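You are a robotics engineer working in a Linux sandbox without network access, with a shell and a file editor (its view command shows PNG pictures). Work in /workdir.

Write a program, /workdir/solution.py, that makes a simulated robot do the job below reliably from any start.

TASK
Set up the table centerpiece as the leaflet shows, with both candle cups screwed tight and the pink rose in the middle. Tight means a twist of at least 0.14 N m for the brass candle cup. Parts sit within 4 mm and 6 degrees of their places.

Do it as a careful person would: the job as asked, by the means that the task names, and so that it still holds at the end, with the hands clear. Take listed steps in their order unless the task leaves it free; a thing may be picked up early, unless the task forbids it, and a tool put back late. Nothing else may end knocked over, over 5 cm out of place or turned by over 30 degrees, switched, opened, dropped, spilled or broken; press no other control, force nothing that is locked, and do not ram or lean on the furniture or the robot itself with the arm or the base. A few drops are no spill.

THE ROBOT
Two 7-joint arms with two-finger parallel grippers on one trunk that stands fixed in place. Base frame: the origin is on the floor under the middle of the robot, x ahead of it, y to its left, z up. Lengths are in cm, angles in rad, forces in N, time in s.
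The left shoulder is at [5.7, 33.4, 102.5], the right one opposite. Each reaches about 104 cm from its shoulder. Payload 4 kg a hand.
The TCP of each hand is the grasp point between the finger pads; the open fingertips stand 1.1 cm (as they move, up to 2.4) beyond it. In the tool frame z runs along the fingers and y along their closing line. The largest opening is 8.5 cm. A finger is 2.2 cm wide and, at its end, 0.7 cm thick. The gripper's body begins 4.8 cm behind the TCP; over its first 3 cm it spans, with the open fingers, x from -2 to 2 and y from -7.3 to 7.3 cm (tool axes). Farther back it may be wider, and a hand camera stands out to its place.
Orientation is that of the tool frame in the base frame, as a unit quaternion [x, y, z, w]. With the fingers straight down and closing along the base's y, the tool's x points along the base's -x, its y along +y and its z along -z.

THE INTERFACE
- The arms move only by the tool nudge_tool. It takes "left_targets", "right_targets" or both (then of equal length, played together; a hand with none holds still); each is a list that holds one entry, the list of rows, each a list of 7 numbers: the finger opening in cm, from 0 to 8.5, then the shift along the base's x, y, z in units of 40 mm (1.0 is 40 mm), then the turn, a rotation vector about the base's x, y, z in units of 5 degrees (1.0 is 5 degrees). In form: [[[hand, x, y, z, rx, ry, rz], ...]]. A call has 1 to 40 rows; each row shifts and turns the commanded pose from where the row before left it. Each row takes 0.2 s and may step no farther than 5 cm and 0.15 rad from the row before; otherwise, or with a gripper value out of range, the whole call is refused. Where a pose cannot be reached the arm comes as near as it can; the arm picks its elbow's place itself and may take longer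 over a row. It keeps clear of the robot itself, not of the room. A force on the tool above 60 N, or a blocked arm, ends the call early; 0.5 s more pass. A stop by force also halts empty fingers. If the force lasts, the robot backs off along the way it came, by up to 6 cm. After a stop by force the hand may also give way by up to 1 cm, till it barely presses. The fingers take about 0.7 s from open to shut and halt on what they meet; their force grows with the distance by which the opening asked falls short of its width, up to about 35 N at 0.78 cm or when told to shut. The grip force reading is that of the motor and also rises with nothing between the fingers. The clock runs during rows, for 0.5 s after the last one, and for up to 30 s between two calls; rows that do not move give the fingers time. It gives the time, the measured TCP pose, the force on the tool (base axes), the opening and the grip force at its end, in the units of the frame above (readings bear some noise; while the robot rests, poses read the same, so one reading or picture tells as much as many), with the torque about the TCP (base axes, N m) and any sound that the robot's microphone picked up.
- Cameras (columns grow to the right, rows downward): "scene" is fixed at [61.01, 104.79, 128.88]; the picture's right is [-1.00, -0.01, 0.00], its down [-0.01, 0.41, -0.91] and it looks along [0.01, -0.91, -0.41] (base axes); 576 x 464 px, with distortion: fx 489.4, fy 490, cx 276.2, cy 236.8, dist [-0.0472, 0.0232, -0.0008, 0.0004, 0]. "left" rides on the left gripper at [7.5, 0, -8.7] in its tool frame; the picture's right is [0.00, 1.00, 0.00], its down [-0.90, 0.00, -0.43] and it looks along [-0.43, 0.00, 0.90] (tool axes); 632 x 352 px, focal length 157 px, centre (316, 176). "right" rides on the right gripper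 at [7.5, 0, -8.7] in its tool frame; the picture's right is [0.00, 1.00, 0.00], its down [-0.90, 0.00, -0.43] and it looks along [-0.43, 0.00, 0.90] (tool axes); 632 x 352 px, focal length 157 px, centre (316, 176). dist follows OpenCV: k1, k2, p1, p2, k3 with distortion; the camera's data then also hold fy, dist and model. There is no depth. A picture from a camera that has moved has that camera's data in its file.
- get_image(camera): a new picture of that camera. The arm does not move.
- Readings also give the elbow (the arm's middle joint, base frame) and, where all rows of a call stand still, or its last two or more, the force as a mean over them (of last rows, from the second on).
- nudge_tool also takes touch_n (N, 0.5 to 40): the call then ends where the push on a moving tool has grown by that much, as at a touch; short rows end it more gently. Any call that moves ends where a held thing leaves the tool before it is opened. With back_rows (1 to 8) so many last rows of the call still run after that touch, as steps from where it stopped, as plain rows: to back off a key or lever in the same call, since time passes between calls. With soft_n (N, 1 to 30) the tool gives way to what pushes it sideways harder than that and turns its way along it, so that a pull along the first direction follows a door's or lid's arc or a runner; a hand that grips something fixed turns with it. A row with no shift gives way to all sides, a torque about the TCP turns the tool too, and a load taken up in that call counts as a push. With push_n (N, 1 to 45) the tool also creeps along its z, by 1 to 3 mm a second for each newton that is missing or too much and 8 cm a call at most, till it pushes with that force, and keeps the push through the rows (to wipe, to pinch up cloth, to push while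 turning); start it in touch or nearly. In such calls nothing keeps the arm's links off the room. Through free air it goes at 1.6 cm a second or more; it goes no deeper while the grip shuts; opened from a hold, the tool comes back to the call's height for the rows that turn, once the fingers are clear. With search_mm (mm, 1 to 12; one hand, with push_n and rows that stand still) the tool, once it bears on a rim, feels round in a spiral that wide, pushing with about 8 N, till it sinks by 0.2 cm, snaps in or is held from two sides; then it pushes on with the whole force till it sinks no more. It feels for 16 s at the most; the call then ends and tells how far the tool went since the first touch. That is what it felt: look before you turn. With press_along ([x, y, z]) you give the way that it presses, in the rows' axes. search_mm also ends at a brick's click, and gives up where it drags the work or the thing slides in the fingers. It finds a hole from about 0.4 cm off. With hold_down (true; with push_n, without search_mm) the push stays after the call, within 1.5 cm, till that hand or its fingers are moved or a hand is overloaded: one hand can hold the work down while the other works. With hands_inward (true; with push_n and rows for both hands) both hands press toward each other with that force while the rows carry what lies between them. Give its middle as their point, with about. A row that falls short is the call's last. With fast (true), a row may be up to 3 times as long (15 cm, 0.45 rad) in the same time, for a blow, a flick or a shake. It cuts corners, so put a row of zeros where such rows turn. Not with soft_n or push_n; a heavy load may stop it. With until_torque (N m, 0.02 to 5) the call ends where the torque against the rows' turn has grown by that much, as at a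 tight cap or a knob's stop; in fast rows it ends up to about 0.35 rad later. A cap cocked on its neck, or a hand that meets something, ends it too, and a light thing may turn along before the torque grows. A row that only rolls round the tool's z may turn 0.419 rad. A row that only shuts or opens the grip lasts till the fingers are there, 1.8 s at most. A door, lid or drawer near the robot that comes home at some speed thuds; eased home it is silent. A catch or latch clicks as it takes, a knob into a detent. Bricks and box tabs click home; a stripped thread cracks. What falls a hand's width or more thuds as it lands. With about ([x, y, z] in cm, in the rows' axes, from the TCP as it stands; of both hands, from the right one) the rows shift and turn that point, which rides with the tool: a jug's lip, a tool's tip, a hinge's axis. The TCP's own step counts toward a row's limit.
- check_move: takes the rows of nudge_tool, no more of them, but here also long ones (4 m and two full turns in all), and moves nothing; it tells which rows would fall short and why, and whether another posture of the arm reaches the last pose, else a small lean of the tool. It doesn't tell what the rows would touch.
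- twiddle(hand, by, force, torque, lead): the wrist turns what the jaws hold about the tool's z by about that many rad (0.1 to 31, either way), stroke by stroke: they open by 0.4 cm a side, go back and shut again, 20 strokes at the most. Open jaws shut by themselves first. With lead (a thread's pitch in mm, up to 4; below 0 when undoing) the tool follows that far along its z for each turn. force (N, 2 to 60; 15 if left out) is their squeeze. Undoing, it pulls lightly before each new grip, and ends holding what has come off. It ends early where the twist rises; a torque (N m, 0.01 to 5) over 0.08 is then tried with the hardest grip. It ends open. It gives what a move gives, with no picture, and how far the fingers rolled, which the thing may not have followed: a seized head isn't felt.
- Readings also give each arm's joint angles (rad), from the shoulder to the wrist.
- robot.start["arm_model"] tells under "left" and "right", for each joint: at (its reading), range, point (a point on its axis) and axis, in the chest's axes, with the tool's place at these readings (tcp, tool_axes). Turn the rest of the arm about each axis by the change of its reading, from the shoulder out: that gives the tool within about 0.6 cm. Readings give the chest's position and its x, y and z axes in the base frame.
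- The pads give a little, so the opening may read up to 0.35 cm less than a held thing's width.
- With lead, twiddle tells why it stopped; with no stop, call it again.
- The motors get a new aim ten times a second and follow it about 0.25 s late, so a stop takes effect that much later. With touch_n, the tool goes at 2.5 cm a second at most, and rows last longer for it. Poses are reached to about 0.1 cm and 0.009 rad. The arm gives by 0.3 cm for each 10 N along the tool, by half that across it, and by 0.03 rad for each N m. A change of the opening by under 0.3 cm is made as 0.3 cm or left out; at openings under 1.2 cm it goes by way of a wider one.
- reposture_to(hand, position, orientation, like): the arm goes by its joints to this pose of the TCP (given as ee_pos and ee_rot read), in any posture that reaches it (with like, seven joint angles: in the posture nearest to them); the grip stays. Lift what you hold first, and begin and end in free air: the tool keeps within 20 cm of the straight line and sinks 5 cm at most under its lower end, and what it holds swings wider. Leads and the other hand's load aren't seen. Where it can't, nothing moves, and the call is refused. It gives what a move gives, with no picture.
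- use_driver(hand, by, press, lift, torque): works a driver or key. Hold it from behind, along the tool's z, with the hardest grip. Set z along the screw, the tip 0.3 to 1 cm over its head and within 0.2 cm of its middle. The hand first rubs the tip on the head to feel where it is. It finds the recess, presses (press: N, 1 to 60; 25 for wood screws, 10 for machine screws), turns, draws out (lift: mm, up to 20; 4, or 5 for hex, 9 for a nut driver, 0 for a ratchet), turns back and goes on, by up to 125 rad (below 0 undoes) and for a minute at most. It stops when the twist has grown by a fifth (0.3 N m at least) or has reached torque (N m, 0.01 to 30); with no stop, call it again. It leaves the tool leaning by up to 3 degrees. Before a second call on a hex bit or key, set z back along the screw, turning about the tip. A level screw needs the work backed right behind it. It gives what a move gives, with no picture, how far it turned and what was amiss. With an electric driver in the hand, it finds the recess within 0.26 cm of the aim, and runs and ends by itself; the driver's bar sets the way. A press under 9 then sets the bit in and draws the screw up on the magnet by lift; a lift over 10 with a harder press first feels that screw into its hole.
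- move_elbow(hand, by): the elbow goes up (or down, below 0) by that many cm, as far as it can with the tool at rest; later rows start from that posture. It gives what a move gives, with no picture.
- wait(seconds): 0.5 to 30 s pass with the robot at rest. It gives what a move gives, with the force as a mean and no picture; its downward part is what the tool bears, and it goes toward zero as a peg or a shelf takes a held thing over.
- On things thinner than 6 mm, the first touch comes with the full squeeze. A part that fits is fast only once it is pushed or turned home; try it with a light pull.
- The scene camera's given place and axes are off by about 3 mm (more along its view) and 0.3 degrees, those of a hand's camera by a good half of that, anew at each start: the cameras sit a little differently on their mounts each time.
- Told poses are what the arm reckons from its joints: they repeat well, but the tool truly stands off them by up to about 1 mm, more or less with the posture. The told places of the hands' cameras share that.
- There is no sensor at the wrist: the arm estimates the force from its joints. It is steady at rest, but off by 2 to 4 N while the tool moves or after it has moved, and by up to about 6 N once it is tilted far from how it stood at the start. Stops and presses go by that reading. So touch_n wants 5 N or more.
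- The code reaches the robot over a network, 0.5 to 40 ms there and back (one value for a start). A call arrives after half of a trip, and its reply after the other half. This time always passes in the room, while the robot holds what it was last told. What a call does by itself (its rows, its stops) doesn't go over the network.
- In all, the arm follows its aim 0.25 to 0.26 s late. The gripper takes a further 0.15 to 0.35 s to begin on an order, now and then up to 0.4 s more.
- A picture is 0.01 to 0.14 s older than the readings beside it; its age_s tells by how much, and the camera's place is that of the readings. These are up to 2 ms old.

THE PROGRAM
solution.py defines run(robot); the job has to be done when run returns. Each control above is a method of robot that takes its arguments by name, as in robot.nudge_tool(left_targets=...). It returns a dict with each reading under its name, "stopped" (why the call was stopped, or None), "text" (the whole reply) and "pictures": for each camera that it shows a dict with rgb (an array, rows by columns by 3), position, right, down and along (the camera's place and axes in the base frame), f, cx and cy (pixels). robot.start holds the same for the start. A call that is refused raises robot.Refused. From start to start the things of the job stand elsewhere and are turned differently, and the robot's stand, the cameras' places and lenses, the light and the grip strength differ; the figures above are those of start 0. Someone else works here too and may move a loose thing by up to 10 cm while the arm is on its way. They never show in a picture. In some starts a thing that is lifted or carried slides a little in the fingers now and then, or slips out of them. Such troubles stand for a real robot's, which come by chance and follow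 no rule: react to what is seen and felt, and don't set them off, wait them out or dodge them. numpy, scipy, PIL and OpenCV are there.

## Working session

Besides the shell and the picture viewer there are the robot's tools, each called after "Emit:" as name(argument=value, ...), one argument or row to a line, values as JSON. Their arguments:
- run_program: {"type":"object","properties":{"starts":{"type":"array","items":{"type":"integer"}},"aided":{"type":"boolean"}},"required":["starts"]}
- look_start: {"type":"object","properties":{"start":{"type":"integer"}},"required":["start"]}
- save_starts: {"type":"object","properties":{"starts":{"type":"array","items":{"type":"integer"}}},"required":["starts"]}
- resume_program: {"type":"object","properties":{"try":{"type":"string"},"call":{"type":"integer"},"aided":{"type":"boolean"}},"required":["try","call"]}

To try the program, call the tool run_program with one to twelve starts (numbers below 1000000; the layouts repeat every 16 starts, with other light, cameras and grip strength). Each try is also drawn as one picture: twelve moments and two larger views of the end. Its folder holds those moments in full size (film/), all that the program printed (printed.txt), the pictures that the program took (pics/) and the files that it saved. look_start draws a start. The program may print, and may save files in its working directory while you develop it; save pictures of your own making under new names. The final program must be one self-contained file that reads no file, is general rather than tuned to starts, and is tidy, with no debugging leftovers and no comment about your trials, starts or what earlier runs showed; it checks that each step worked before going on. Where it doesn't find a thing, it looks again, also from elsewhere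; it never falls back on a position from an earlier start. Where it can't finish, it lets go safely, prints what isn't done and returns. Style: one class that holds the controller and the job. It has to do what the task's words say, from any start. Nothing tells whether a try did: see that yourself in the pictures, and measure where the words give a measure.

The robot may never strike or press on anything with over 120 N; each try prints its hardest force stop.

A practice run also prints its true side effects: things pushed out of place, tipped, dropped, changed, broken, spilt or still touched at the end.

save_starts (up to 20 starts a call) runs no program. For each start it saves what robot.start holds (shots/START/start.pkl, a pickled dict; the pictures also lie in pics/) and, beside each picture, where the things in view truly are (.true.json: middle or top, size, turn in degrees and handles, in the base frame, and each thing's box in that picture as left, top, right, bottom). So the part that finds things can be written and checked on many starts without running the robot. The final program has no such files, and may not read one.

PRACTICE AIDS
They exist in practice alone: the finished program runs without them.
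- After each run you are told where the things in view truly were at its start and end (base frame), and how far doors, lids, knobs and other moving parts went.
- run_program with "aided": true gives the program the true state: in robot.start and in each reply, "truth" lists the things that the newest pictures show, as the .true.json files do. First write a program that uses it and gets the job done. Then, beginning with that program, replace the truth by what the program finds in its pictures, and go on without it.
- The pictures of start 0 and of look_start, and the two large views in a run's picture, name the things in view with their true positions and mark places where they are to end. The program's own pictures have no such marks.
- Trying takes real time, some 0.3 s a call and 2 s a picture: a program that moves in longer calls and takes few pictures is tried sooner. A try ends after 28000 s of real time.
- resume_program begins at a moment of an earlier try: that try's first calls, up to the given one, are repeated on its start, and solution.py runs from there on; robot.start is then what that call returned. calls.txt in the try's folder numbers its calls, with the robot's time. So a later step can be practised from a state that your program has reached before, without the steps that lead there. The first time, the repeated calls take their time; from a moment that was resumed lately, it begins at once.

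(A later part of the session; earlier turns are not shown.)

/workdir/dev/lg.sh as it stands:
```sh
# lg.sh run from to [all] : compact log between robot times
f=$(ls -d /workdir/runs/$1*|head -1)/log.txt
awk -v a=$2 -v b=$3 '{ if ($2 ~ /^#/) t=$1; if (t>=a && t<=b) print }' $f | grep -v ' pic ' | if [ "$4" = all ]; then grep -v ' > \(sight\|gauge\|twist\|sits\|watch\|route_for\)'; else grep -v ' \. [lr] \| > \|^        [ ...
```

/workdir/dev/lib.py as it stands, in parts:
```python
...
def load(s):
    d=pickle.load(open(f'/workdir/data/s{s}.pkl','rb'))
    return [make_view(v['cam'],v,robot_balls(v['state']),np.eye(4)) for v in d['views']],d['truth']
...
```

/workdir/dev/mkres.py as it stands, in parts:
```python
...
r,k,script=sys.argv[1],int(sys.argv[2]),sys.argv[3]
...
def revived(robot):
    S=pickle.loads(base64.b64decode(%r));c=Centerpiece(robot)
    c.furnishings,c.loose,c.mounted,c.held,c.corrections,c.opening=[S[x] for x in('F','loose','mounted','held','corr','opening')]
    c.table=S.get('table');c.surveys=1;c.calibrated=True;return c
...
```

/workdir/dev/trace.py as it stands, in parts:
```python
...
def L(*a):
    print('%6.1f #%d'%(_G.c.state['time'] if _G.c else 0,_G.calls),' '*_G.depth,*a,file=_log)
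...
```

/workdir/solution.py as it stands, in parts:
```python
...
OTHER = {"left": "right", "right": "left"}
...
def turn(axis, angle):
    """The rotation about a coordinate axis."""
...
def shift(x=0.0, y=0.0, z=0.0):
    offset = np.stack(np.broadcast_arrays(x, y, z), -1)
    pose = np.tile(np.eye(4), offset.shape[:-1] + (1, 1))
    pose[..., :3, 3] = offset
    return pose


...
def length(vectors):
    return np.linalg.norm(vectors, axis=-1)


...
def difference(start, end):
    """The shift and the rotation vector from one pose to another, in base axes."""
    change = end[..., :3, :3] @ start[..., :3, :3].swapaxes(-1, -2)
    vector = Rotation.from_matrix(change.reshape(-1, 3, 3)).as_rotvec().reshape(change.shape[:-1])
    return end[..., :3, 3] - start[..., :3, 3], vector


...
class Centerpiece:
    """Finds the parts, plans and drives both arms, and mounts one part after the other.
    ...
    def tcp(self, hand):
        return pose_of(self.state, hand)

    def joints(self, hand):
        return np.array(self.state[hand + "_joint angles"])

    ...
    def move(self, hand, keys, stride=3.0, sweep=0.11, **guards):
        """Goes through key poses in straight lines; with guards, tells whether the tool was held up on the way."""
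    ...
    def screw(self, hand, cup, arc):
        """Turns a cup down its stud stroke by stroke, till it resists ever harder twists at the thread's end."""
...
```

View /workdir/runs/041_start114/film.png

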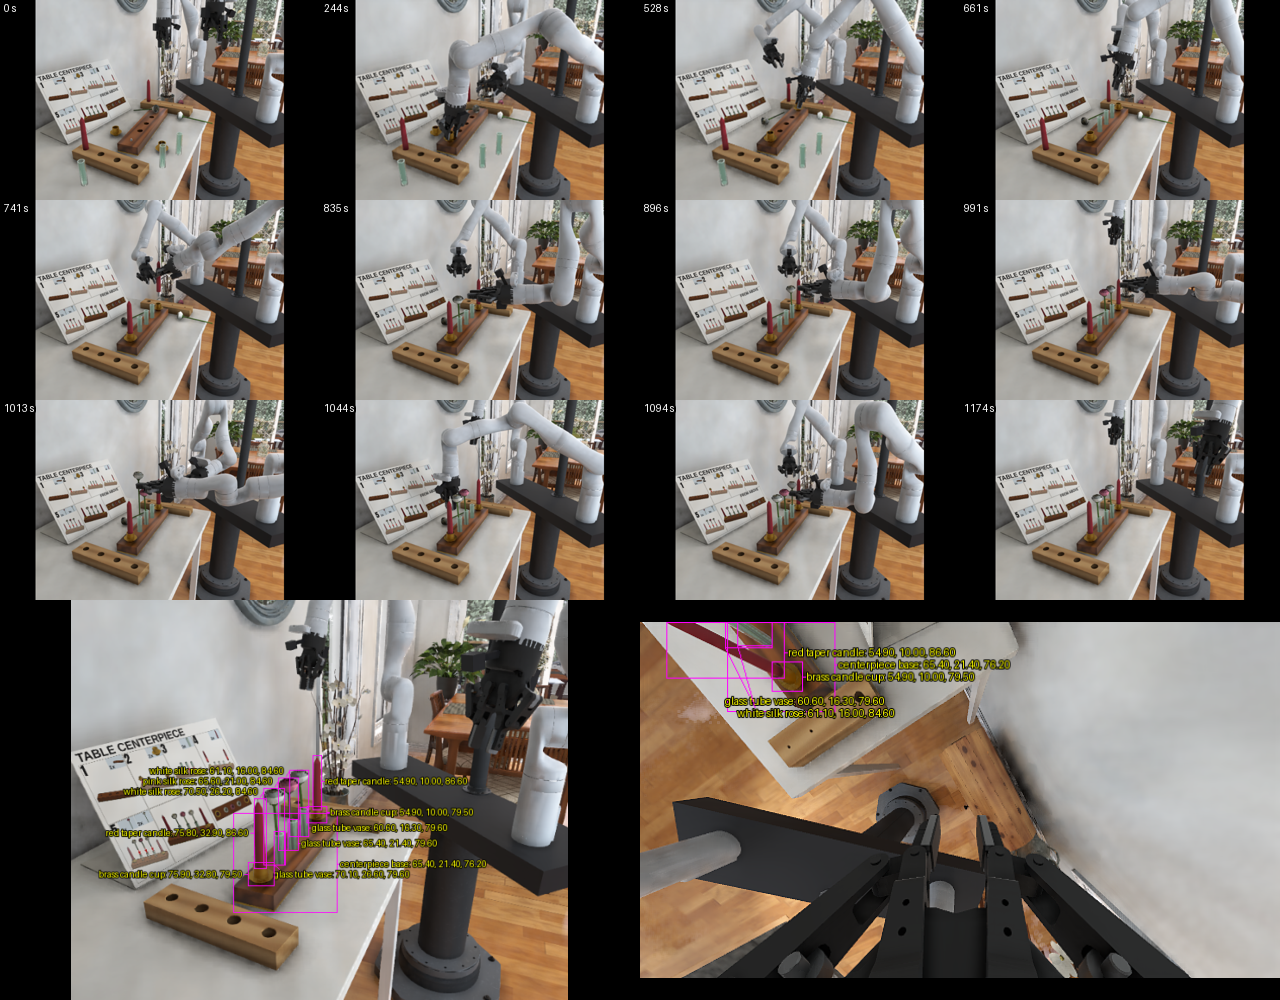

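```bash
cd /workdir && sh dev/lg.sh 041_start114 60 280 all | cut -c1-170 | awk 'NR<=200' | tail -90
```

```text
 84.9 #58 . l 2 [64.81 38.21 78.3] w2.88 F [-0.9 2. -0.8] T [-0.29 -0.41 0.11] 
 86.7 #59 . l 6 [64.82 38.21 82.29] w2.88 F [-1. 0.8 -3.6] T [-0.08 -0.23 0.06] 
 88.0 #60 . l 4 [64.88 38.19 87.26] w2.88 F [-1.1 0. -3.8] T [0.14 -0.31 0.06] 
 88.0 #60 < route_for_held 15.5 c0.3 arc120
 88.0 #60 > mount 
 90.0 #61 . l 6 [75.41 32.69 89.26] w2.88 F [-2.6 1.5 -1.] T [-0.29 -0.48 0.06] 
 91.1 #62 . r 1 [42. -29.97 106.94] w8.52 F [-1.1 -1. 0.2] T [0.22 -0.28 -0.01] 
 93.2 #63 . r reposture_to [52.73 -17.41 103.22] w8.52 F [-1.3 1. 0.8] T [-0.13 -0.2 -0.16] 
 95.4 #64 . r reposture_to [58. -3.73 100.93] w8.52 F [-3.3 1.6 -0.7] T [-0.18 -0.7 -0.36] 
 97.6 #65 . r reposture_to [57.97 8.35 99.82] w8.52 F [-2.6 0. 1.8] T [0.07 -0.28 -0.13] 
 99.8 #66 . r reposture_to [53.71 17.13 99.68] w8.52 F [-1.3 -0.7 0.6] T [0.06 -0.21 -0.02] 
 101.1 #67 . r 4 [53.77 17.09 89.73] w8.52 F [-4.3 0.3 1.2] T [0.16 -0.28 -0.51] 
 101.1 #67 < watch True
 101.1 #70 < gauge False cup@[75.65 33.01 86.89] t0.2 sup0.74 h2.9 t15 | base@[65.27 21.29 76.24] t0.0 sup0.80
 103.6 #71 . l 4 {'touch_n': 9} [75.29 32.64 85.69] w2.88 F [-0.8 0.5 -0.2] T [-0.17 -0.42 0.08] 
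 104.8 #72 . l 3 {'touch_n': 9} [75.18 32.58 83.84] w2.88 F [-2. -0.2 0.1] T [0.06 -0.29 0.17] 
 104.8 #75 < gauge False cup@[75.45 32.89 81.63] t0.1 sup0.70 h2.7 t15 | base@[65.27 21.29 76.25] t0.0 sup0.73
 109.4 #76 . l 19 {'touch_n': 9} [75.88 32.1 82.81] w2.88 F [-1.3 -0.5 0.8] T [-0.01 -0.15 0.35] stopped in row 18 (left hand): the force on the tool changed 
 110.3 #77 . l 2 [75.74 32.11 83.21] w2.88 F [-0.8 -0.9 -1.5] T [0.19 -0.4 0.21] 
 112.0 #78 . l 2 {'touch_n': 9} [75.3 32.59 83.34] w2.88 F [1.9 -0.3 -1.5] T [0. 0.11 0.3] 
 114.2 #79 . l 14 {'touch_n': 9} [75.29 32.46 82.66] w2.88 F [-0.9 0. 0.8] T [-0.24 0. 0.13] stopped in row 8 (left hand): the force on the tool changed 
 116.5 #80 . l 5 [75.32 32.56 84.9] w2.88 F [0. 1.9 -1.6] T [-0.29 0.02 0.16] 
 117.4 #81 . l 2 {'touch_n': 9} [75.28 32.69 83.98] w2.88 F [-0.7 2.7 -0.5] T [-0.42 -0.35 0.08] 
 117.4 #84 < gauge False cup@[75.55 33. 81.75] t0.1 sup0.69 h2.7 t15 | base@[65.27 21.29 76.25] t0.0 sup0.75
 121.9 #85 . l 20 {'touch_n': 9} [75.78 32.09 82.82] w2.88 F [-1.6 0.8 1.] T [-0.11 -0.36 0.14] stopped in row 17 (left hand): the force on the tool changed 
 122.8 #86 . l 2 [75.91 32.13 83.33] w2.88 F [-2.2 0.3 -3.5] T [-0.07 -0.44 0.03] 
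 124.0 #87 . l 3 {'touch_n': 9} [75.22 32.6 83.31] w2.88 F [0.1 -2.3 -2.4] T [0.23 -0.33 0.27] 
 126.3 #88 . l 14 {'touch_n': 9} [75.2 32.47 82.32] w2.88 F [-0.3 -0.7 -1.4] T [-0.25 -0.26 0.16] stopped in row 9 (left hand): the force on the tool changed 
 126.3 #88 > screw 
 130.9 #89 . l 20 {'until_torque': 0.6} [75.35 33.42 82.59] w2.88 F [-1.2 1.2 -0.9] T [0.03 -0.72 0.16] 
 132.2 #90 . l 2 [75.3 33.31 82.58] w4.20 F [-3. 0.7 -1.7] T [-0.26 -0.56 0.21] 
 136.7 #91 . l 20 [75.24 32.44 82.36] w4.20 F [-1.1 0.9 -0.9] T [-0.04 -0.29 0.16] 
 138.1 #92 . l 2 [75.19 32.44 82.37] w2.83 F [0.7 0.2 -1.6] T [0.01 -0.31 0.11] 
 142.6 #93 . l 20 {'until_torque': 0.6} [75.39 33.46 82.32] w2.83 F [-2.9 1.9 2.6] T [0.05 -0.41 0.16] 
 144.4 #94 . l 2 [75.39 33.47 82.32] w4.20 F [-2.7 -1.1 0.3] T [0.01 -0.48 0.14] 
 148.9 #95 . l 20 [75.13 32.19 82.17] w4.20 F [0. -0.8 -0.6] T [0.14 -0.06 0.21] 
 150.4 #96 . l 2 [75.02 32.23 82.19] w2.83 F [-3.3 -0.4 -0.1] T [0.23 -0.31 0.24] 
 155.0 #97 . l 20 {'until_torque': 0.6} [75.46 33.57 82.13] w2.83 F [-4.8 5.2 0.1] T [0.04 -0.67 0.11] 
 156.8 #98 . l 2 [75.46 33.58 82.13] w4.20 F [-3. 0.2 -0.1] T [-0.03 -0.59 0.07] 
 161.3 #99 . l 20 [75.19 31.92 82.17] w4.20 F [-2.2 1.4 -0.5] T [-0.24 -0.52 0.07] 
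 162.6 #100 . l 2 [75.07 32.06 82.26] w2.83 F [-3.2 0.5 0.2] T [0.08 -0.03 0.25] 
 167.2 #101 . l 20 {'until_torque': 0.6} [75.5 33.65 82.26] w2.83 F [-4.5 3.3 0.5] T [0.06 -0.59 0.21] 
 168.9 #102 . l 2 [75.5 33.66 82.27] w4.20 F [-4. -2.1 -0.2] T [0.15 -0.67 0.18] 
 173.6 #103 . l 20 [75.1 31.94 82.04] w4.20 F [-0.3 0.8 1.7] T [-0.12 -0.21 0.17] 
 175.2 #104 . l 2 [75.05 31.89 82.05] w2.95 F [-0.9 1.7 0.5] T [-0.22 -0.08 0.19] 
 179.7 #105 . l 20 {'until_torque': 0.6} [75.48 33.78 82.01] w2.92 F [0.5 3.8 -0.2] T [0.04 -0.43 0.31] 
 181.4 #106 . l 2 [75.48 33.79 82.02] w4.24 F [-3.8 -1.1 -0.2] T [-0.01 -0.68 0.23] 
 186.0 #107 . l 20 [75.1 31.82 82.2] w4.24 F [-1.2 1.2 -1.7] T [-0.22 -0.33 0.04] 
 187.5 #108 . l 2 [75.08 31.86 82.25] w2.92 F [-2. 1.7 -0.9] T [-0.11 -0.24 0.03] 
 192.5 #109 . l 20 {'until_torque': 0.6} [75.5 33.74 82.2] w2.83 F [-0.6 5. 0.7] T [-0.04 -0.32 0.35] 
 194.2 #110 . l 2 [75.51 33.74 82.21] w4.20 F [-2.9 -0.9 -1.1] T [0.04 -0.46 0.3] 
 198.8 #111 . l 20 [74.95 31.83 81.81] w4.20 F [-1.6 0.8 0.2] T [-0.19 -0.29 0.05] 
 199.5 #112 . l 1 [75.31 32.52 82.19] w4.20 F [-1.2 -0.5 -0.8] T [0.02 -0.53 0.05] 
 200.8 #113 . l 2 [75.44 32.3 82.22] w2.95 F [-0.3 0.3 -0.4] T [-0.42 -0.62 0.09] 
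 205.4 #114 . l 20 {'until_torque': 0.6} [75.39 33.52 82.18] w2.95 F [3.9 -1.1 0.4] T [0.21 -0.34 0.37] 
 207.1 #115 . l 2 [75.4 33.52 82.18] w4.15 F [-2.2 -1.9 -0.4] T [0.26 -0.51 0.31] 
 211.7 #116 . l 20 [74.9 32.31 81.73] w4.15 F [-2.5 1.2 -0.9] T [-0.21 -0.48 0.29] 
 213.0 #117 . l 2 [74.98 32.21 81.83] w2.92 F [-1.8 -0.8 -1.] T [-0.13 -0.62 0.01] 
 217.5 #118 . l 20 {'until_torque': 0.6} [75.37 33.62 81.85] w2.88 F [0.1 3.6 -1.4] T [0.07 -0.54 0.29] 
 219.3 #119 . l 2 [75.38 33.61 81.85] w4.20 F [-2.5 0.4 0.2] T [-0.18 -0.59 0.22] 
 223.8 #120 . l 20 [75.1 32.12 82.05] w4.20 F [-1.6 0.1 -1.6] T [0.02 -0.38 0.16] 
 225.2 #121 . l 2 [75.04 32.18 82.08] w2.88 F [-1.7 0.8 -0.6] T [-0.06 -0.15 0.08] 
 226.2 #122 . l 20 {'until_torque': 0.22} [74.94 32.25 82.08] w2.88 F [-0.9 0.2 -1.1] T [-0.08 -0.33 0.19] stopped in row 3 (left hand): the torque grew by the amount 
 231.5 #123 . l 20 {'until_torque': 0.27} [75.43 33.74 82.05] w2.88 F [-5.9 4.3 0.5] T [-0.05 -0.76 0.4] 
 233.3 #124 . l 2 [75.42 33.75 82.05] w4.20 F [-4.8 -0.8 -1.3] T [-0.17 -0.76 0.37] 
 237.8 #125 . l 20 [75.13 31.89 81.78] w4.20 F [-0.9 0.6 -0.4] T [-0.17 -0.23 0.02] 
 239.6 #126 . l 2 [75. 32. 81.79] w2.95 F [-3.1 2.1 -0.5] T [-0.07 -0.32 0.27] 
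 244.5 #127 . l 20 {'until_torque': 0.22} [75.6 33.74 81.74] w2.95 F [0.4 5.8 -1.7] T [0.16 -0.77 0.37] 
 246.2 #128 . l 2 [75.6 33.75 81.75] w4.15 F [-4.5 0. 0.8] T [0.02 -0.9 0.27] 
 250.8 #129 . l 20 [74.99 31.79 82.09] w4.15 F [-2.7 0.1 -0.3] T [-0.06 -0.59 0.12] 
 251.5 #130 . l 1 [75.24 32.51 81.96] w4.15 F [-1.1 -0.2 -1.3] T [-0.07 -0.32 0.25] 
 253.1 #131 . l 2 [75.44 32.24 82.04] w2.92 F [3.1 0. -1.5] T [-0.4 -0.23 0.07] 
 257.8 #132 . l 20 {'until_torque': 0.22} [75.06 33.11 82.01] w2.88 F [-1.9 -1.7 -0.9] T [0.08 -0.52 0.22] stopped in row 13 (left hand): the torque grew by the amount 
 260.2 #133 . l 9 {'until_torque': 0.27} [75.34 33.45 82.03] w2.88 F [-1.9 -1.5 0.1] T [0.13 -0.56 0.22] stopped in row 7 (left hand): the torque grew by the amount 
 261.4 #134 . l 3 {'until_torque': 0.32} [75.55 33.59 82.03] w2.88 F [1.5 4. 0.5] T [-0.06 -0.68 0.41] 
 263.1 #135 . l 2 [75.56 33.59 82.03] w4.20 F [-3.7 0.3 -0.3] T [0.03 -0.79 0.17] 
 267.6 #136 . l 20 [74.94 32.1 81.85] w4.20 F [-2. 1.1 0.6] T [-0.16 -0.35 0.09] 
 269.2 #137 . l 2 [75.07 31.96 81.84] w2.88 F [1.2 -0.3 0.7] T [-0.39 -0.36 0.13] 
 270.1 #138 . l 20 {'until_torque': 0.22} [75.05 32.03 81.86] w2.88 F [0.4 1.2 0.7] T [-0.2 -0.32 0.18] stopped in row 2 (left hand): the torque grew by the amount 
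 270.9 #139 . l 20 {'until_torque': 0.27} [75.05 32.03 81.86] w2.88 F [0.1 2. -0.7] T [-0.2 -0.28 0.27] stopped in row 2 (left hand): the torque grew by the amount 
 271.7 #140 . l 20 {'until_torque': 0.32} [75.09 32.07 81.87] w2.88 F [0.2 1.5 -1.5] T [-0.17 -0.56 0.24] stopped in row 2 (left hand): the torque grew by the amount 
 271.7 #140 < screw turns 3.66
 271.7 #140 > let_go 
 273.1 #141 . l 2 [75.05 32.01 81.85] w4.80 F [-1.2 0.8 -0.3] T [-0.09 -0.41 0.24] 
 274.6 #142 . l 5 [73.95 30.95 87.71] w4.80 F [-1. 0.7 -1.2] T [-0.11 -0.37 0.14] 
 275.5 #143 . l 2 [73.91 30.98 92.59] w4.80 F [-1.8 1.2 -1.1] T [-0.12 -0.47 0.11] 
 275.5 #146 < sits True cup@[75.75 32.86 79.6] t1.2 sup0.79
 275.5 #146 > choose cup
 275.5 #146 < choose right rose@[60.49 5.78 77.11] t71.4 sup0.86 -> None h8.5 t94 c6.4 arc0
 275.5 #146 > pick 
```

```bash
cd /workdir && ls runs/041_start114 | grep -v snap; cat runs/041_start114/printed.txt; for f in dev/ex[3-6].py; do echo "== $f"; head -c 700 $f; done
```

```text
calls.txt
film
film.png
log.txt
pics
printed.txt
solution.py
views.pkl
The centerpiece is set up.
t=1174 calls=723
== dev/ex3.py

def run(robot):
    np.set_printoptions(precision=2, suppress=True)
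    c=revived(robot);h=c.held.hand;part=c.held.part;cams=[h,'scene',OTHER[h]];like=c.tcp(h)
    spot=min(HOLES,key=lambda s:length(c.place_of('rose',s)[:2,3]-part.pose[:2,3]));home=c.place_of('rose',spot)
    az=np.arctan2(like[1,2],like[0,2]);fz=unit(like[:3,2]*[1,1,0]);fy=np.cross([0,0,1],fz)
    S=[(2.6,.05,d,m) for m in('touch','touchup',.2) for d in (90,-90,0)]
    res={s:[] for s in S}
    def truth():
        T=robot.get_image(camera=OTHER[h])['truth']
        return [min([u for u in T if n in u['name']],key=lambda u:length(np.array(u['centre'][:2])-home[:2,3])) for n in('silk','tube')]
    try:
      for i in range(== dev/ex4.py

def run(robot):
    np.set_printoptions(precision=2, suppress=True)
    c=revived(robot);h=c.held.hand;part=c.held.part;like=c.tcp(h);spot=15.5
    def truth():
        T=robot.get_image(camera=OTHER[h])['truth']
        return [(u['centre'],u['tilt'],u['yaw']) for n in('cup','base') for u in T if n in u['name'] and (n=='base' or length(np.array(u['centre'][:2])-part.pose[:2,3])<2)]
    over=lambda z,a=(0,0):c.tool_over(c.base.pose@shift(spot+a[0],a[1],z),like)
    c.move(h,[over(5.5),over(5.5,(-2.5,0)),over(4.2,(-2.5,0))],stride=.8)
    c.move(h,[over(3,(-2.5,0))],stride=.1,touch_n=5.5);print('ref',part.pose[2,3],c.state[h+'_ft_force'],truth())
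    c.move(h,[over(5.5,(-2.5,0))],stride=.8)
== dev/ex5.py

def run(robot):
    np.set_printoptions(precision=2, suppress=True)
    c=revived(robot);h=c.held.hand;part=c.held.part;cams=[h,'scene',OTHER[h]];like=c.tcp(h)
    spot=min(HOLES,key=lambda s:length(c.place_of('rose',s)[:2,3]-part.pose[:2,3]));home=c.place_of('rose',spot)
    fz=unit(like[:3,2]*[1,1,0]);fy=np.cross([0,0,1],fz)
    S=[('old',2.6,0,e) for e in((0,0),(-.22,0),(-.45,0))]
    S+=[('cage',1.2,d,e) for d in(1,-1) for e in((0,0),(-.22,0),(-.22,.22),(-.22,-.22))]
    S+=[('cage',2.0,1,e) for e in((0,0),(-.22,0),(-.22,.22),(-.22,-.22))]
    res={s:[] for s in S}
    def truth():
        T=robot.get_image(camera=OTHER[h])['truth']
        return [min([u for u in T if n in u['name']],k== dev/ex6.py

def run(robot):
    _G.c=c=revived(_Robot(robot));out=[]
    try:
        for i in range(N):
            if i:
                spot=HOLES[i%3];c.bad_leans[spot]=[];part=c.mounted.pop(('rose',spot));c.loose.append(part);part.pose=fits.get(spot,part.pose)
            else: fits={}
            while c.missing():
                before=set(c.mounted);c.advance()
                T=[u for u in _G.truth if 'silk' in u['name']];u=min(T,key=lambda u:length(u['centre'][:2]-_G.fit.pose[:2,3]))
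                out.append('%.1f/%d'%(np.degrees(np.arccos(_G.fit.pose[2,2])),u['tilt']))
                for k in set(c.mounted)-before: fits[k[1]]=_G.fit.pose
            out.append('|')
    except Exception: 
```

```bash
cd /workdir && cat dev/mkres.py; ls runs/041_start114/snap00* | head -20; sed -n 80,95p runs/041_start114/calls.txt | cut -c1-200; cat dev/ex2.py | head -40
```

```text
# mkres.py run call script [trace]: solution.py = src + the state of that run at that call + script
import sys,glob,base64,pickle
r,k,script=sys.argv[1],int(sys.argv[2]),sys.argv[3]
f=[f for f in sorted(glob.glob('/workdir/runs/%s/snap*.pkl'%r)) if int(f[-8:-4])<=k][-1];print(f)
src=''.join(open(f).read() for f in sorted(glob.glob('/workdir/src/*.py')))
if len(sys.argv)>4: src+=open('/workdir/dev/trace.py').read()
src+='''
import pickle,base64
def revived(robot):
    S=pickle.loads(base64.b64decode(%r));c=Centerpiece(robot)
    c.furnishings,c.loose,c.mounted,c.held,c.corrections,c.opening=[S[x] for x in('F','loose','mounted','held','corr','opening')]
    c.table=S.get('table');c.surveys=1;c.calibrated=True;return c
'''%base64.b64encode(pickle.dumps({a:b for a,b in pickle.load(open(f,'rb')).items() if a!='bare'}))
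open('/workdir/solution.py','w').write(src+open(script).read())
runs/041_start114/snap0048.pkl
runs/041_start114/snap0050.pkl
runs/041_start114/snap0053.pkl
runs/041_start114/snap0067.pkl
runs/041_start114/snap0072.pkl
runs/041_start114/snap0081.pkl
80 116.5 s nudge_tool
81 117.4 s nudge_tool
82 117.5 s get_image
83 117.5 s get_image
84 117.6 s get_image
85 121.9 s nudge_tool
86 122.8 s nudge_tool
87 124.0 s nudge_tool
88 126.3 s nudge_tool
89 130.9 s nudge_tool
90 132.2 s nudge_tool
91 136.7 s nudge_tool
92 138.1 s nudge_tool
93 142.6 s nudge_tool
94 144.4 s nudge_tool
95 148.9 s nudge_tool


def run(robot):
    np.set_printoptions(precision=2, suppress=True)
    c=Centerpiece(robot);h='left';c.opening[h]=0.0
    def tr(tag):
        T=robot.get_image(camera='scene')['truth']
        print(tag,c.tcp(h)[:3,3],np.round(c.state[h+'_ft_force'],1),[(u['centre'],u['tilt'],u['foot_top_z'][0]) for u in T if ('silk' in u['name'] or 'tube' in u['name']) and abs(u['centre'][1]-13.4)<2 and abs(u['centre'][0]-72)<2])
    tr('start')
    p=c.tcp(h)
    c.move(h,[shift(0.0,0.17,88.2-p[2,3])@p],stride=0.2)
    c.call('wait',seconds=1);tr('down')
    c.move(h,[shift(z=-0.2)@c.tcp(h)],stride=0.04)
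    c.call('wait',seconds=1);tr('touch')
    foot=np.array([72.1,13.4,75.8]);q=shift(*foot)@spin(np.radians(0.8)*np.array([0.3,0.95,0]))@shift(*-foot)@c.tcp(h)
    c.move(h,[shift(z=-0.03)@q],stride=0.04);c.call('wait',seconds=1);tr('lean')
    c.grip(h,1.3);tr('open')
    c.call('wait',seconds=3);tr('wait')
    c.grip(h,3.0);c.call('wait',seconds=10);tr('wide')
    c.move(h,[c.tcp(h)@shift(z=-6)],stride=1);c.call('wait',seconds=30);tr('back')
```

```bash
cd /workdir && cat > dev/ex7.py <<'E'

def run(robot):
    np.set_printoptions(precision=2, suppress=True, linewidth=200)
    c=revived(robot);h=c.held.hand;cup=c.held.part;cup.pose=c.tcp(h)@c.held.hold;c.held=None;cup.turns=0.0
    s0=c.tcp(h);S=Record(last=None,tot=0)
    def tr(tag):
        T=robot.get_image(camera=OTHER[h])['truth']
        u=min([u for u in T if 'cup' in u['name']],key=lambda u:length(np.array(u['centre'][:2])-cup.pose[:2,3]));b=[u for u in T if 'base' in u['name']][0]
        if S.last is None: print(u)
        else: S.tot+=(S.last-u['yaw']+180)%360-180
        S.last=u['yaw'];p=c.tcp(h);r=np.degrees(difference(s0,p)[1])
        print(tag,'rot',r.round(1),'ax',(p@np.linalg.inv(s0)@cup.pose)[:3,3]-cup.pose[:3,3],'Tz %.2f'%c.state[h+'_ft_torque'][2],'w%.2f'%c.state[h+'_width'],'cup',S.tot,u['centre'],'b',b['yaw'],(c.state['stopped'] or '')[8:17])
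    call=c.call
    def hook(control,**k):
        call(control,**k)
        rows=k.get(h+'_targets',[[]])[0]
        if len(rows)!=2 or any(rows[0][1:]): tr('%d %s'%(len(rows),k.get('until_torque','-')))
    c.call=hook;tr('start');print('cup',cup.pose[:3,3])
    c.screw(h,cup,np.radians(ARC));print('done',cup.turns,c.joints(h))
    ax=cup.pose[:3,3]
    for i in range(8):
        c.move(h,[shift(*ax)@turn(Z,-0.05)@shift(*-ax)@c.tcp(h)])
    for i in range(10):
        c.move(h,[shift(*ax)@turn(Z,0.05)@shift(*-ax)@c.tcp(h)])
E
python dev/mkres.py 041_start114 88 dev/ex7.py && echo "ARC=120" >> solution.py
```

```text
/workdir/runs/041_start114/snap0081.pkl
```

Emit:
resume_program(
  try="041_start114",
  call=88,
  aided=true,
)

```text
start 114: the program ran to its end; ended at 274 s after 105 calls; force stops 0; side effects: cp cup1 is still touched; picture: runs/042_start114/film.png
truly, at the start (base frame, cm): centerpiece base middle [65.4, 21.2, 76.2], turned -132.0 degrees; glass tube vase middle [94.8, 46.4, 78.4], turned -92.0 degrees; white silk rose middle [40.2, 21.2, 75.0], turned 55.0 degrees; glass tube vase middle [60.1, 42.7, 78.4], turned -85.0 degrees; pink silk rose middle [44.0, -2.0, 75.2], turned -129.0 degrees; glass tube vase middle [68.8, 47.4, 78.4], turned -121.0 degrees; white silk rose middle [60.5, 5.5, 77.1], turned 79.0 degrees; red taper candle middle [92.6, 32.0, 82.7], turned -139.0 degrees; red taper candle middle [55.2, -3.5, 82.7], turned -135.0 degrees; brass candle cup middle [79.0, 20.0, 75.8], turned 74.0 degrees; brass candle cup middle [65.2, 38.6, 75.8], turned -157.0 degrees; rose holder middle [47.7, 3.9, 75.8], turned -135.0 degrees
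truly, at the end (base frame, cm): centerpiece base middle [65.5, 21.2, 76.2], turned -132.0 degrees; glass tube vase middle [94.8, 46.4, 78.4], turned -92.0 degrees; white silk rose middle [40.2, 21.2, 75.0], turned 55.0 degrees; glass tube vase middle [60.1, 42.7, 78.4], turned -85.0 degrees; pink silk rose middle [44.0, -2.0, 75.2], turned -129.0 degrees; glass tube vase middle [68.8, 47.4, 78.4], turned -121.0 degrees; white silk rose middle [60.4, 5.6, 77.1], turned 75.0 degrees; red taper candle middle [92.6, 32.0, 82.7], turned -139.0 degrees; red taper candle middle [55.2, -3.5, 82.7], turned -135.0 degrees; brass candle cup middle [79.0, 20.0, 75.8], turned 74.0 degrees; brass candle cup middle [75.9, 32.7, 79.5], turned 90.0 degrees; vase holder middle [85.7, 40.0, 75.8], turned -139.0 degrees; rose holder middle [47.7, 3.9, 75.8], turned -135.0 degrees; centerpiece leaflet middle [87.8, 1.3, 87.3], turned -143.0 degrees
Tz 0.29 w2.88 cup 1136.0 [75.9, 32.7, 79.5] b -132.0 
20 - rot [ 0.4 -0.4 -0.4] ax [-0.17 -0.58 -0.43] Tz 0.14 w4.20 cup 1121.0 [75.9, 32.7, 79.5] b -132.0 
20 0.22 rot [  0.2   0.2 -86.7] ax [-0.02  0.25 -0.37] Tz 0.09 w2.83 cup 1195.0 [75.9, 32.7, 79.5] b -132.0 in row 16
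6 0.27 rot [  0.1   0.1 -90.9] ax [ 0.01  0.27 -0.37] Tz 0.02 w2.83 cup 1199.0 [75.9, 32.7, 79.5] b -132.0 in row 3 
5 0.32 rot [ -0.    0.2 -93.1] ax [ 0.11  0.26 -0.36] Tz 0.40 w2.88 cup 1200.0 [75.9, 32.7, 79.5] b -132.0 in row 2 
done 3.575549398563506 [-0.27  1.05 -0.47  0.99  0.26  0.98  0.72]
1 - rot [ -0.3   0.1 -94.8] ax [ 0.08  0.28 -0.36] Tz 0.74 w2.88 cup 1200.0 [75.9, 32.7, 79.5] b -132.0 
1 - rot [ -0.3   0.2 -97.8] ax [ 0.06  0.32 -0.37] Tz 0.59 w2.92 cup 1200.0 [75.9, 32.7, 79.5] b -132.0 
1 - rot [  -0.3    0.1 -100.9] ax [ 0.08  0.35 -0.37] Tz 0.55 w2.92 cup 1200.0 [75.9, 32.7, 79.5] b -132.0 
1 - rot [  -0.1    0.4 -104.2] ax [ 0.11  0.37 -0.38] Tz 0.56 w2.95 cup 1200.0 [75.9, 32.7, 79.5] b -132.0 
1 - rot [  -0.2    0.4 -106.7] ax [ 0.14  0.36 -0.38] Tz 0.53 w2.95 cup 1200.0 [75.9, 32.7, 79.5] b -132.0 
1 - rot [   0.     0.3 -109.9] ax [ 0.19  0.35 -0.36] Tz 0.35 w2.95 cup 1200.0 [75.9, 32.7, 79.5] b -132.0 
1 - rot [   0.1    0.4 -112.6] ax [ 0.22  0.35 -0.36] Tz 0.30 w2.92 cup 1200.0 [75.9, 32.7, 79.5] b -132.0 
1 - rot [   0.2    0.5 -115.9] ax [ 0.23  0.35 -0.37] Tz 0.44 w2.92 cup 1200.0 [75.9, 32.7, 79.5] b -132.0 
1 - rot [   0.2    0.2 -113.8] ax [ 0.23  0.33 -0.38] Tz 0.12 w2.92 cup 1198.0 [75.9, 32.7, 79.5] b -132.0 
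1 - rot [   0.2    0.3 -110.9] ax [ 0.2   0.32 -0.36] Tz 0.06 w2.92 cup 1195.0 [75.9, 32.7, 79.5] b -132.0 
1 - rot [   0.1    0.2 -108.1] ax [ 0.18  0.31 -0.36] Tz 0.19 w2.92 cup 1193.0 [75.9, 32.7, 79.5] b -132.0 
1 - rot [   0.1    0.2 -105. ] ax [ 0.17  0.31 -0.36] Tz 0.03 w2.92 cup 1189.0 [75.9, 32.7, 79.5] b -132.0 
1 - rot [   0.1    0.2 -102. ] ax [ 0.15  0.3  -0.36] Tz 0.04 w2.92 cup 1187.0 [75.9, 32.7, 79.5] b -132.0 
1 - rot [  0.1   0.3 -99.4] ax [ 0.11  0.29 -0.38] Tz 0.14 w2.92 cup 1184.0 [75.9, 32.7, 79.5] b -132.0 
1 - rot [  0.    0.1 -96.4] ax [ 0.09  0.26 -0.38] Tz 0.13 w2.92 cup 1181.0 [75.9, 32.7, 79.5] b -132.0 
1 - rot [  0.    0.1 -93.2] ax [ 0.09  0.23 -0.36] Tz 0.12 w2.92 cup 1178.0 [75.9, 32.7, 79.5] b -132.0 
1 - rot [  0.1   0.1 -90.5] ax [ 0.09  0.23 -0.36] Tz -0.05 w2.92 cup 1175.0 [75.9, 32.7, 79.5] b -132.0 
1 - rot [  0.1  -0.  -87.7] ax [ 0.08  0.21 -0.36] Tz 0.15 w2.92 cup 1172.0 [75.9, 32.7, 79.5] b -132.0
```

```bash
cd /workdir && head -32 runs/042_start114/printed.txt | cut -c1-260
```

```text
{'name': 'brass candle cup', 'centre': [75.6, 32.9, 80.0], 'size': [5.0, 5.0, 3.7], 'yaw': -178.0, 'tilt': 0, 'foot_top_z': [78.1, 81.8]}
start rot [0. 0. 0.] ax [-0.  0.  0.] Tz 0.16 w2.88 cup 0 [75.6, 32.9, 80.0] b -131.0 in row 9 
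cup [75.45 32.8  78.02]
20 0.6 rot [   0.1   -0.4 -120. ] ax [-0.01  0.15  0.36] Tz 0.10 w2.88 cup 120.0 [75.5, 32.8, 80.3] b -131.0 
20 - rot [-0.3 -0.2  0.1] ax [ 0.04 -0.03 -0.09] Tz 0.24 w4.20 cup 120.0 [75.6, 32.9, 79.8] b -131.0 
20 0.6 rot [   0.     0.2 -120.1] ax [ 0.12  0.26 -0.04] Tz 0.19 w2.88 cup 239.0 [75.6, 32.9, 79.8] b -131.0 
20 - rot [0.1 0.2 0.3] ax [-0.   -0.04 -0.06] Tz 0.14 w4.20 cup 239.0 [75.6, 32.9, 79.8] b -131.0 
20 0.6 rot [   0.3    0.2 -120.1] ax [ 0.08  0.27 -0.1 ] Tz 0.31 w2.88 cup 359.0 [75.6, 32.9, 79.8] b -131.0 
20 - rot [-0.  -0.3  0.2] ax [-0.09 -0.2  -0.09] Tz 0.10 w4.20 cup 360.0 [75.6, 32.9, 79.8] b -131.0 
20 0.6 rot [  -0.1    0.3 -119.9] ax [ 0.02  0.45 -0.16] Tz 0.18 w2.88 cup 480.0 [75.6, 32.9, 79.7] b -131.0 
20 - rot [ 0.2 -0.2  0. ] ax [ 0.02 -0.4  -0.22] Tz 0.15 w4.20 cup 480.0 [75.6, 32.9, 79.7] b -131.0 
20 0.6 rot [   0.1    0.6 -120. ] ax [ 0.2   0.4  -0.23] Tz 0.27 w2.88 cup 599.0 [75.8, 32.8, 79.7] b -132.0 
20 - rot [ 0.1 -0.5 -0. ] ax [ 0.08 -0.55 -0.11] Tz 0.14 w4.20 cup 598.0 [75.8, 32.8, 79.7] b -132.0 
20 0.6 rot [   0.     0.1 -119.7] ax [ 0.22  0.53 -0.16] Tz 0.36 w2.83 cup 718.0 [75.9, 32.7, 79.6] b -132.0 
20 - rot [-0.2 -0.3 -0.6] ax [-0.16 -0.6  -0.37] Tz 0.08 w4.20 cup 706.0 [75.9, 32.7, 79.6] b -132.0 
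20 0.6 rot [   0.5    0.4 -118.9] ax [ 0.17  0.69 -0.36] Tz 0.27 w2.95 cup 824.0 [75.9, 32.7, 79.6] b -132.0 
20 - rot [ 0.2  0.  -1. ] ax [-0.15 -0.61 -0.3 ] Tz 0.04 w4.15 cup 809.0 [75.9, 32.7, 79.6] b -132.0 
20 0.6 rot [   0.3    0.6 -119.2] ax [ 0.15  0.69 -0.27] Tz 0.21 w2.83 cup 927.0 [75.9, 32.7, 79.6] b -132.0 
20 - rot [ 0.4 -0.2 -0.5] ax [-0.13 -0.55 -0.43] Tz 0.19 w4.20 cup 912.0 [75.9, 32.7, 79.6] b -132.0 
20 0.22 rot [   0.3    0.4 -119.5] ax [ 0.18  0.63 -0.39] Tz 0.34 w2.95 cup 1031.0 [75.9, 32.7, 79.5] b -132.0 
20 - rot [-0.1 -0.2 -0.5] ax [-0.21 -0.55 -0.44] Tz 0.11 w4.15 cup 1016.0 [75.9, 32.7, 79.5] b -132.0 
20 0.22 rot [ -0.3   0.2 -40.7] ax [-0.36 -0.16 -0.37] Tz 0.14 w2.88 cup 1057.0 [75.9, 32.7, 79.5] b -132.0 in row 9 
14 0.27 rot [   0.3    0.7 -119.5] ax [ 0.18  0.66 -0.43] Tz 0.29 w2.88 cup 1136.0 [75.9, 32.7, 79.5] b -132.0 
20 - rot [ 0.4 -0.4 -0.4] ax [-0.17 -0.58 -0.43] Tz 0.14 w4.20 cup 1121.0 [75.9, 32.7, 79.5] b -132.0 
20 0.22 rot [  0.2   0.2 -86.7] ax [-0.02  0.25 -0.37] Tz 0.09 w2.83 cup 1195.0 [75.9, 32.7, 79.5] b -132.0 in row 16
6 0.27 rot [  0.1   0.1 -90.9] ax [ 0.01  0.27 -0.37] Tz 0.02 w2.83 cup 1199.0 [75.9, 32.7, 79.5] b -132.0 in row 3 
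5 0.32 rot [ -0.    0.2 -93.1] ax [ 0.11  0.26 -0.36] Tz 0.40 w2.88 cup 1200.0 [75.9, 32.7, 79.5] b -132.0 in row 2 
done 3.575549398563506 [-0.27  1.05 -0.47  0.99  0.26  0.98  0.72]
1 - rot [ -0.3   0.1 -94.8] ax [ 0.08  0.28 -0.36] Tz 0.74 w2.88 cup 1200.0 [75.9, 32.7, 79.5] b -132.0 
1 - rot [ -0.3   0.2 -97.8] ax [ 0.06  0.32 -0.37] Tz 0.59 w2.92 cup 1200.0 [75.9, 32.7, 79.5] b -132.0 
1 - rot [  -0.3    0.1 -100.9] ax [ 0.08  0.35 -0.37] Tz 0.55 w2.92 cup 1200.0 [75.9, 32.7, 79.5] b -132.0 
1 - rot [  -0.1    0.4 -104.2] ax [ 0.11  0.37 -0.38] Tz 0.56 w2.95 cup 1200.0 [75.9, 32.7, 79.5] b -132.0 
```

```bash
cd /workdir && cat > dev/cupyaw.py <<'E'
# true yaw of each cup just before and after it is screwed down (aided runs)
import pickle,glob,sys,re
import numpy as np
for d in sorted(glob.glob('/workdir/runs/%s_*'%sys.argv[1])):
    P={p['n']:p for p in pickle.load(open(d+'/views.pkl','rb'))};L=open(d+'/log.txt').read().split('\n');out=[]
    for i,l in enumerate(L):
        if '> screw' in l:
            j=next(k for k in range(i,len(L)) if '< screw' in L[k] or '! screw' in L[k])
            a=[int(x.split('pic')[1].split()[0]) for x in L[:i] if ' pic ' in x][-3:];b=[int(x.split('pic')[1].split()[0]) for x in L[j:] if ' pic ' in x][:3]
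            xy=np.array([float(x) for x in re.search(r'\[([^]]*)\]',L[i-1]).group(1).split()][:2])
            def yaw(ns):
                T=[u for n in ns for u in P[n]['truth'] or []]
                u=min([u for u in T if 'cup' in u['name']],key=lambda u:np.linalg.norm(u['centre'][:2]-xy))
                return u['yaw']-[u for u in T if 'base' in u['name']][0]['yaw']
            last=[(re.search(r'T \[([^]]*)\]',x).group(1).split()[2],(re.search(r'row (\d+)',x) or [0,'-'])[1]) for x in L[j-3:j] if ' T [' in x]
            out.append('%+4.0f turns%s %s'%((yaw(a)-yaw(b)+180)%360-180,L[j].split('turns')[-1].split()[0],' '.join('%s/r%s'%t for t in last)))
    print(d[-11:],' || '.join(out))
E
python dev/cupyaw.py 036
```

```text
036_start16   +0 turns3.06 -0.05/r- -0.01/r- 0.04/r6 ||   +0 turns3.14 0.04/r7 0.03/r3 0.3/r2
036_start17   -2 turns3.09 -0.18/r- -0.09/r8 -0.13/r2 ||   +0 turns3.01 -0.27/r2 -0.23/r2 -0.1/r2
036_start18   +0 turns3.07 -0.19/r2 0.2/r6 0.16/r2 ||   -1 turns3.03 -0.08/r- -0.06/r- -0.16/r3
036_start19   +2 turns3.00 -0.04/r- 0.02/r- -0.03/r2 ||   +1 turns3.03 -0.05/r- -0.28/r3 0.07/r3
036_start20   +0 turns3.01 0.19/r2 0.21/r2 0./r2 ||   +0 turns3.05 -0.3/r3 0.06/r2 -0.05/r2
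036_start21   +0 turns3.04 -0.03/r- 0./r3 -0.12/r2 ||   +0 turns3.09 0.11/r2 0.04/r2 0.09/r7
036_start22 +122 turns3.54 -0.21/r3 -0.08/r2 -0.05/r2 ||   -1 turns3.00 -0.13/r- -0.11/r- -0.34/r3
036_start23   +0 turns3.00 -0.13/r- -0.13/r2 -0.05/r2 ||   +0 turns2.99 -0.01/r- -0.02/r- -0.04/r2
036_start25   +0 turns3.02 -0.28/r- -0.4/r- -0.31/r3 ||   +1 turns3.00 -0.02/r- 0./r- -0.07/r2
036_start26   +0 turns3.03 0.08/r- 0.09/r- -0.12/r5 ||   +0 turns3.04 0.29/r4 0.21/r2 0.33/r2
036_start28   +0 turns3.02 0.09/r- -0.09/r4 -0.03/r2 ||   -1 turns3.07 -0.03/r- -0.19/r4 -0.16/r4
036_start31   +0 turns3.04 -0.17/r- -0.18/r- -0.07/r3 ||   +0 turns3.01 0.1/r2 -0.07/r2 -0.09/r2
```

```bash
cd /workdir && grep -n "screw\|< choose" runs/036_start23/log.txt | head -4 | cut -c1-200; awk '/> screw/{f=1} f{print} /< screw/{exit}' runs/036_start23/log.txt | cut -c1-170 | tail -8
```

```text
48:  58.0 #43  < choose right cup@[35.91 25.79 75.87] t0.0 ERR[-0.09 -0.01  0.07] 0.0 sup0.85 -> 15.5 h2.6 t0 c0.7 arc180 cpu5.9
94: 116.8 #74   > screw 
121: 212.9 #100   < screw turns 3.00 cpu0.1
132: 216.8 #106  < choose left cup@[46.78 33.78 75.87] t0.0 ERR[-0.02  0.08  0.07] 0.0 sup0.92 -> -15.5 h2.6 t0 c0.4 arc180 cpu2.2
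 195.2 #94    . r 2  [48.88 10.3  81.66] w2.89 F [-1.6 -0.2 -0.7] T [ 0.08 -0.24  0.  ]  
 202.0 #95    . r 30 {'until_torque': 0.22} [48.87 10.34 81.6 ] w2.89 F [-1.   0.5 -0.6] T [ 0.05 -0.09 -0.17] stopped in row 30 (right hand): the torque grew by the amou
 203.3 #96    . r 2  [48.87 10.34 81.6 ] w4.20 F [-0.8  0.  -1.7] T [-0.06 -0.16 -0.08]  
 209.8 #97    . r 30  [48.87 10.26 81.53] w4.20 F [ 0.6  0.4 -0.6] T [-0.05  0.1  -0.13]  
 211.3 #98    . r 2  [48.84 10.28 81.56] w2.89 F [ 0.3  0.  -0.3] T [-0.02  0.11 -0.13]  
 212.1 #99    . r 30 {'until_torque': 0.27} [48.84 10.28 81.56] w2.89 F [-0.1 -0.6 -0.9] T [ 0.08  0.03 -0.13] stopped in row 2 (right hand): the torque grew by the amoun
 212.9 #100    . r 30 {'until_torque': 0.32} [48.85 10.29 81.56] w2.89 F [ 0.1  0.2 -0.3] T [ 0.06 -0.02 -0.05] stopped in row 2 (right hand): the torque grew by the amou
 212.9 #100   < screw turns 3.00 cpu0.1
```

```bash
cd /workdir && cat > dev/ex8.py <<'E'

def run(robot):
    np.set_printoptions(precision=2, suppress=True, linewidth=200)
    c=Centerpiece(robot);h=HAND;c.opening[h]=0.0;s0=c.tcp(h)
    def yaw():
        T=robot.get_image(camera=OTHER[h])['truth']
        return min([u for u in T if 'cup' in u['name']],key=lambda u:length(np.array(u['centre'][:2])-s0[:2,3]))['yaw']
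    y0=yaw()
    def step(d):
        c.call('nudge_tool',**{h+'_targets':[[[0,0,0,0,0,0,-d/5]]+[[0]*7]*3]})
        return -np.degrees(difference(s0,c.tcp(h))[1][2]),c.state[h+'_ft_torque'][2]
    for tag,d,n in PLAN:
        out=[]
        for i in range(n):
            r,t=step(d);out.append('%.1f:%.2f%s%s'%(r,t,'(%d)'%(y0-yaw()) if i%3==2 else '',c.state.get('sound') or ''))
        print(tag,' '.join(out))
E
python dev/mkres.py 036_start23 100 dev/ex8.py && echo "HAND='right';PLAN=[('back',-.5,18),('fwd',.5,27),('back',-.5,27),('fwd',.5,36),('back',-.5,24)]" >> solution.py
```

```text
/workdir/runs/036_start23/snap0067.pkl
```

Emit:
resume_program(
  try="036_start23",
  call=100,
  aided=true,
)

```text
start 23: the program ran to its end; ended at 387 s after 177 calls; force stops 0; side effects: cp cup1 is still touched; picture: runs/043_start23/film.png
truly, at the start (base frame, cm): centerpiece base middle [56.5, 23.8, 76.2], turned -119.0 degrees; glass tube vase middle [74.5, 19.1, 78.4], turned 128.0 degrees; white silk rose middle [28.7, 11.9, 83.4], turned -127.0 degrees; glass tube vase middle [77.9, 23.2, 78.4], turned 95.0 degrees; pink silk rose middle [65.3, 9.6, 75.2], turned -63.0 degrees; glass tube vase middle [91.6, 27.4, 78.4], turned 14.0 degrees; white silk rose middle [54.9, -9.3, 75.2], turned 23.0 degrees; red taper candle middle [84.9, 34.1, 82.7], turned -162.0 degrees; red taper candle middle [45.5, -0.8, 82.7], turned -127.0 degrees; brass candle cup middle [46.8, 33.7, 75.8], turned -51.0 degrees; brass candle cup middle [36.0, 25.8, 75.8], turned 49.0 degrees; rose holder middle [37.1, 5.6, 75.8], turned -127.0 degrees
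truly, at the end (base frame, cm): centerpiece base middle [56.4, 23.8, 76.2], turned -119.0 degrees; glass tube vase middle [74.5, 19.1, 78.4], turned 128.0 degrees; white silk rose middle [28.7, 11.9, 83.4], turned -127.0 degrees; glass tube vase middle [77.9, 23.2, 78.4], turned 95.0 degrees; pink silk rose middle [65.3, 9.6, 75.2], turned -63.0 degrees; glass tube vase middle [91.6, 27.4, 78.4], turned 14.0 degrees; white silk rose middle [54.9, -9.3, 75.2], turned 23.0 degrees; red taper candle middle [84.9, 34.1, 82.7], turned -162.0 degrees; red taper candle middle [45.5, -0.8, 82.7], turned -127.0 degrees; brass candle cup middle [46.8, 33.7, 75.8], turned -51.0 degrees; brass candle cup middle [48.8, 10.3, 79.5], turned 86.0 degrees; rose holder middle [37.1, 5.6, 75.8], turned -127.0 degrees; centerpiece leaflet middle [80.5, 2.9, 87.3], turned -135.0 degrees; vase holder middle [81.6, 44.1, 75.8], turned -162.0 degrees
back -0.5:-0.03 -1.0:-0.05 -1.7:-0.09(0) -1.8:-0.26 -2.5:-0.30 -2.6:-0.29(0) -3.1:-0.31 -3.7:-0.29 -4.5:-0.24(-2) -4.5:-0.25 -5.0:-0.25 -5.6:-0.26(-3) -6.3:-0.21 -6.8:-0.22 -7.4:-0.22(-5) -7.6:-0.21 -8.1:-0.20 -8.7:-0.17(-6)
fwd -8.7:0.05 -8.6:0.26 -7.9:0.26(-5) -7.9:0.25 -7.4:0.26 -6.8:0.30(-4) -6.2:0.25 -5.6:0.25 -5.0:0.26(-2) -4.5:0.23 -4.5:0.24 -3.8:0.23(-1) -3.2:0.26 -2.7:0.31 -2.2:0.34(0) -2.2:0.60 -1.8:0.65 -1.4:0.70(0) -0.6:0.57 -0.1:0.56 0.5:0.56(0) 1.2:0.47 1.3:0.49 2.1:0.45(0) 2.5:0.41 3.0:0.40 3.4:0.40(0)
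back 3.4:0.29 3.2:0.00 3.1:-0.19(0) 2.6:-0.17 2.2:-0.15 1.7:-0.13(0) 1.2:-0.15 0.6:-0.05 0.1:-0.01(0) -0.4:-0.01 -1.1:-0.03 -1.5:-0.01(0) -1.8:-0.19 -2.4:-0.18 -3.0:-0.21(-1) -3.0:-0.19 -3.6:-0.21 -4.1:-0.24(-2) -4.8:-0.27 -5.4:-0.30 -5.4:-0.29(-3) -5.9:-0.30 -6.7:-0.25 -7.3:-0.29(-5) -7.8:-0.29 -8.5:-0.26 -8.6:-0.27(-6)
fwd -8.6:-0.05 -8.4:0.17 -8.4:0.16(-6) -7.7:0.17 -7.2:0.16 -6.7:0.11(-4) -6.1:0.09 -5.5:0.12 -4.9:0.10(-2) -4.9:0.08 -4.3:0.07 -3.7:0.07(-1) -3.1:0.10 -2.6:0.10 -2.2:0.20(0) -2.0:0.35 -1.8:0.52 -1.4:0.51(0) -0.5:0.42 0.1:0.39 0.1:0.41(0) 0.7:0.42 1.3:0.33 2.1:0.29(0) 2.5:0.29 2.9:0.33 3.6:0.29(0) 4.1:0.33 4.5:0.33 5.0:0.36(0) 5.5:0.32 6.2:0.29 6.6:0.29(0) 7.0:0.29 7.6:0.27 7.9:0.24(0)
back 7.9:0.21 7.9:-0.07 7.8:-0.32(0) 7.1:-0.32 6.6:-0.29 6.4:-0.32(0) 5.7:-0.24 5.0:-0.25 4.9:-0.25(0) 4.1:-0.22 3.7:-0.22 3.3:-0.25(0) 2.3:-0.19 2.1:-0.20 1.5:-0.18(0) 1.1:-0.18 0.6:-0.12 -0.2:-0.10(0) -0.6:-0.10 -1.1:-0.10 -1.7:-0.07(0) -1.8:-0.28 -2.4:-0.27 -3.0:-0.33(-1)
```

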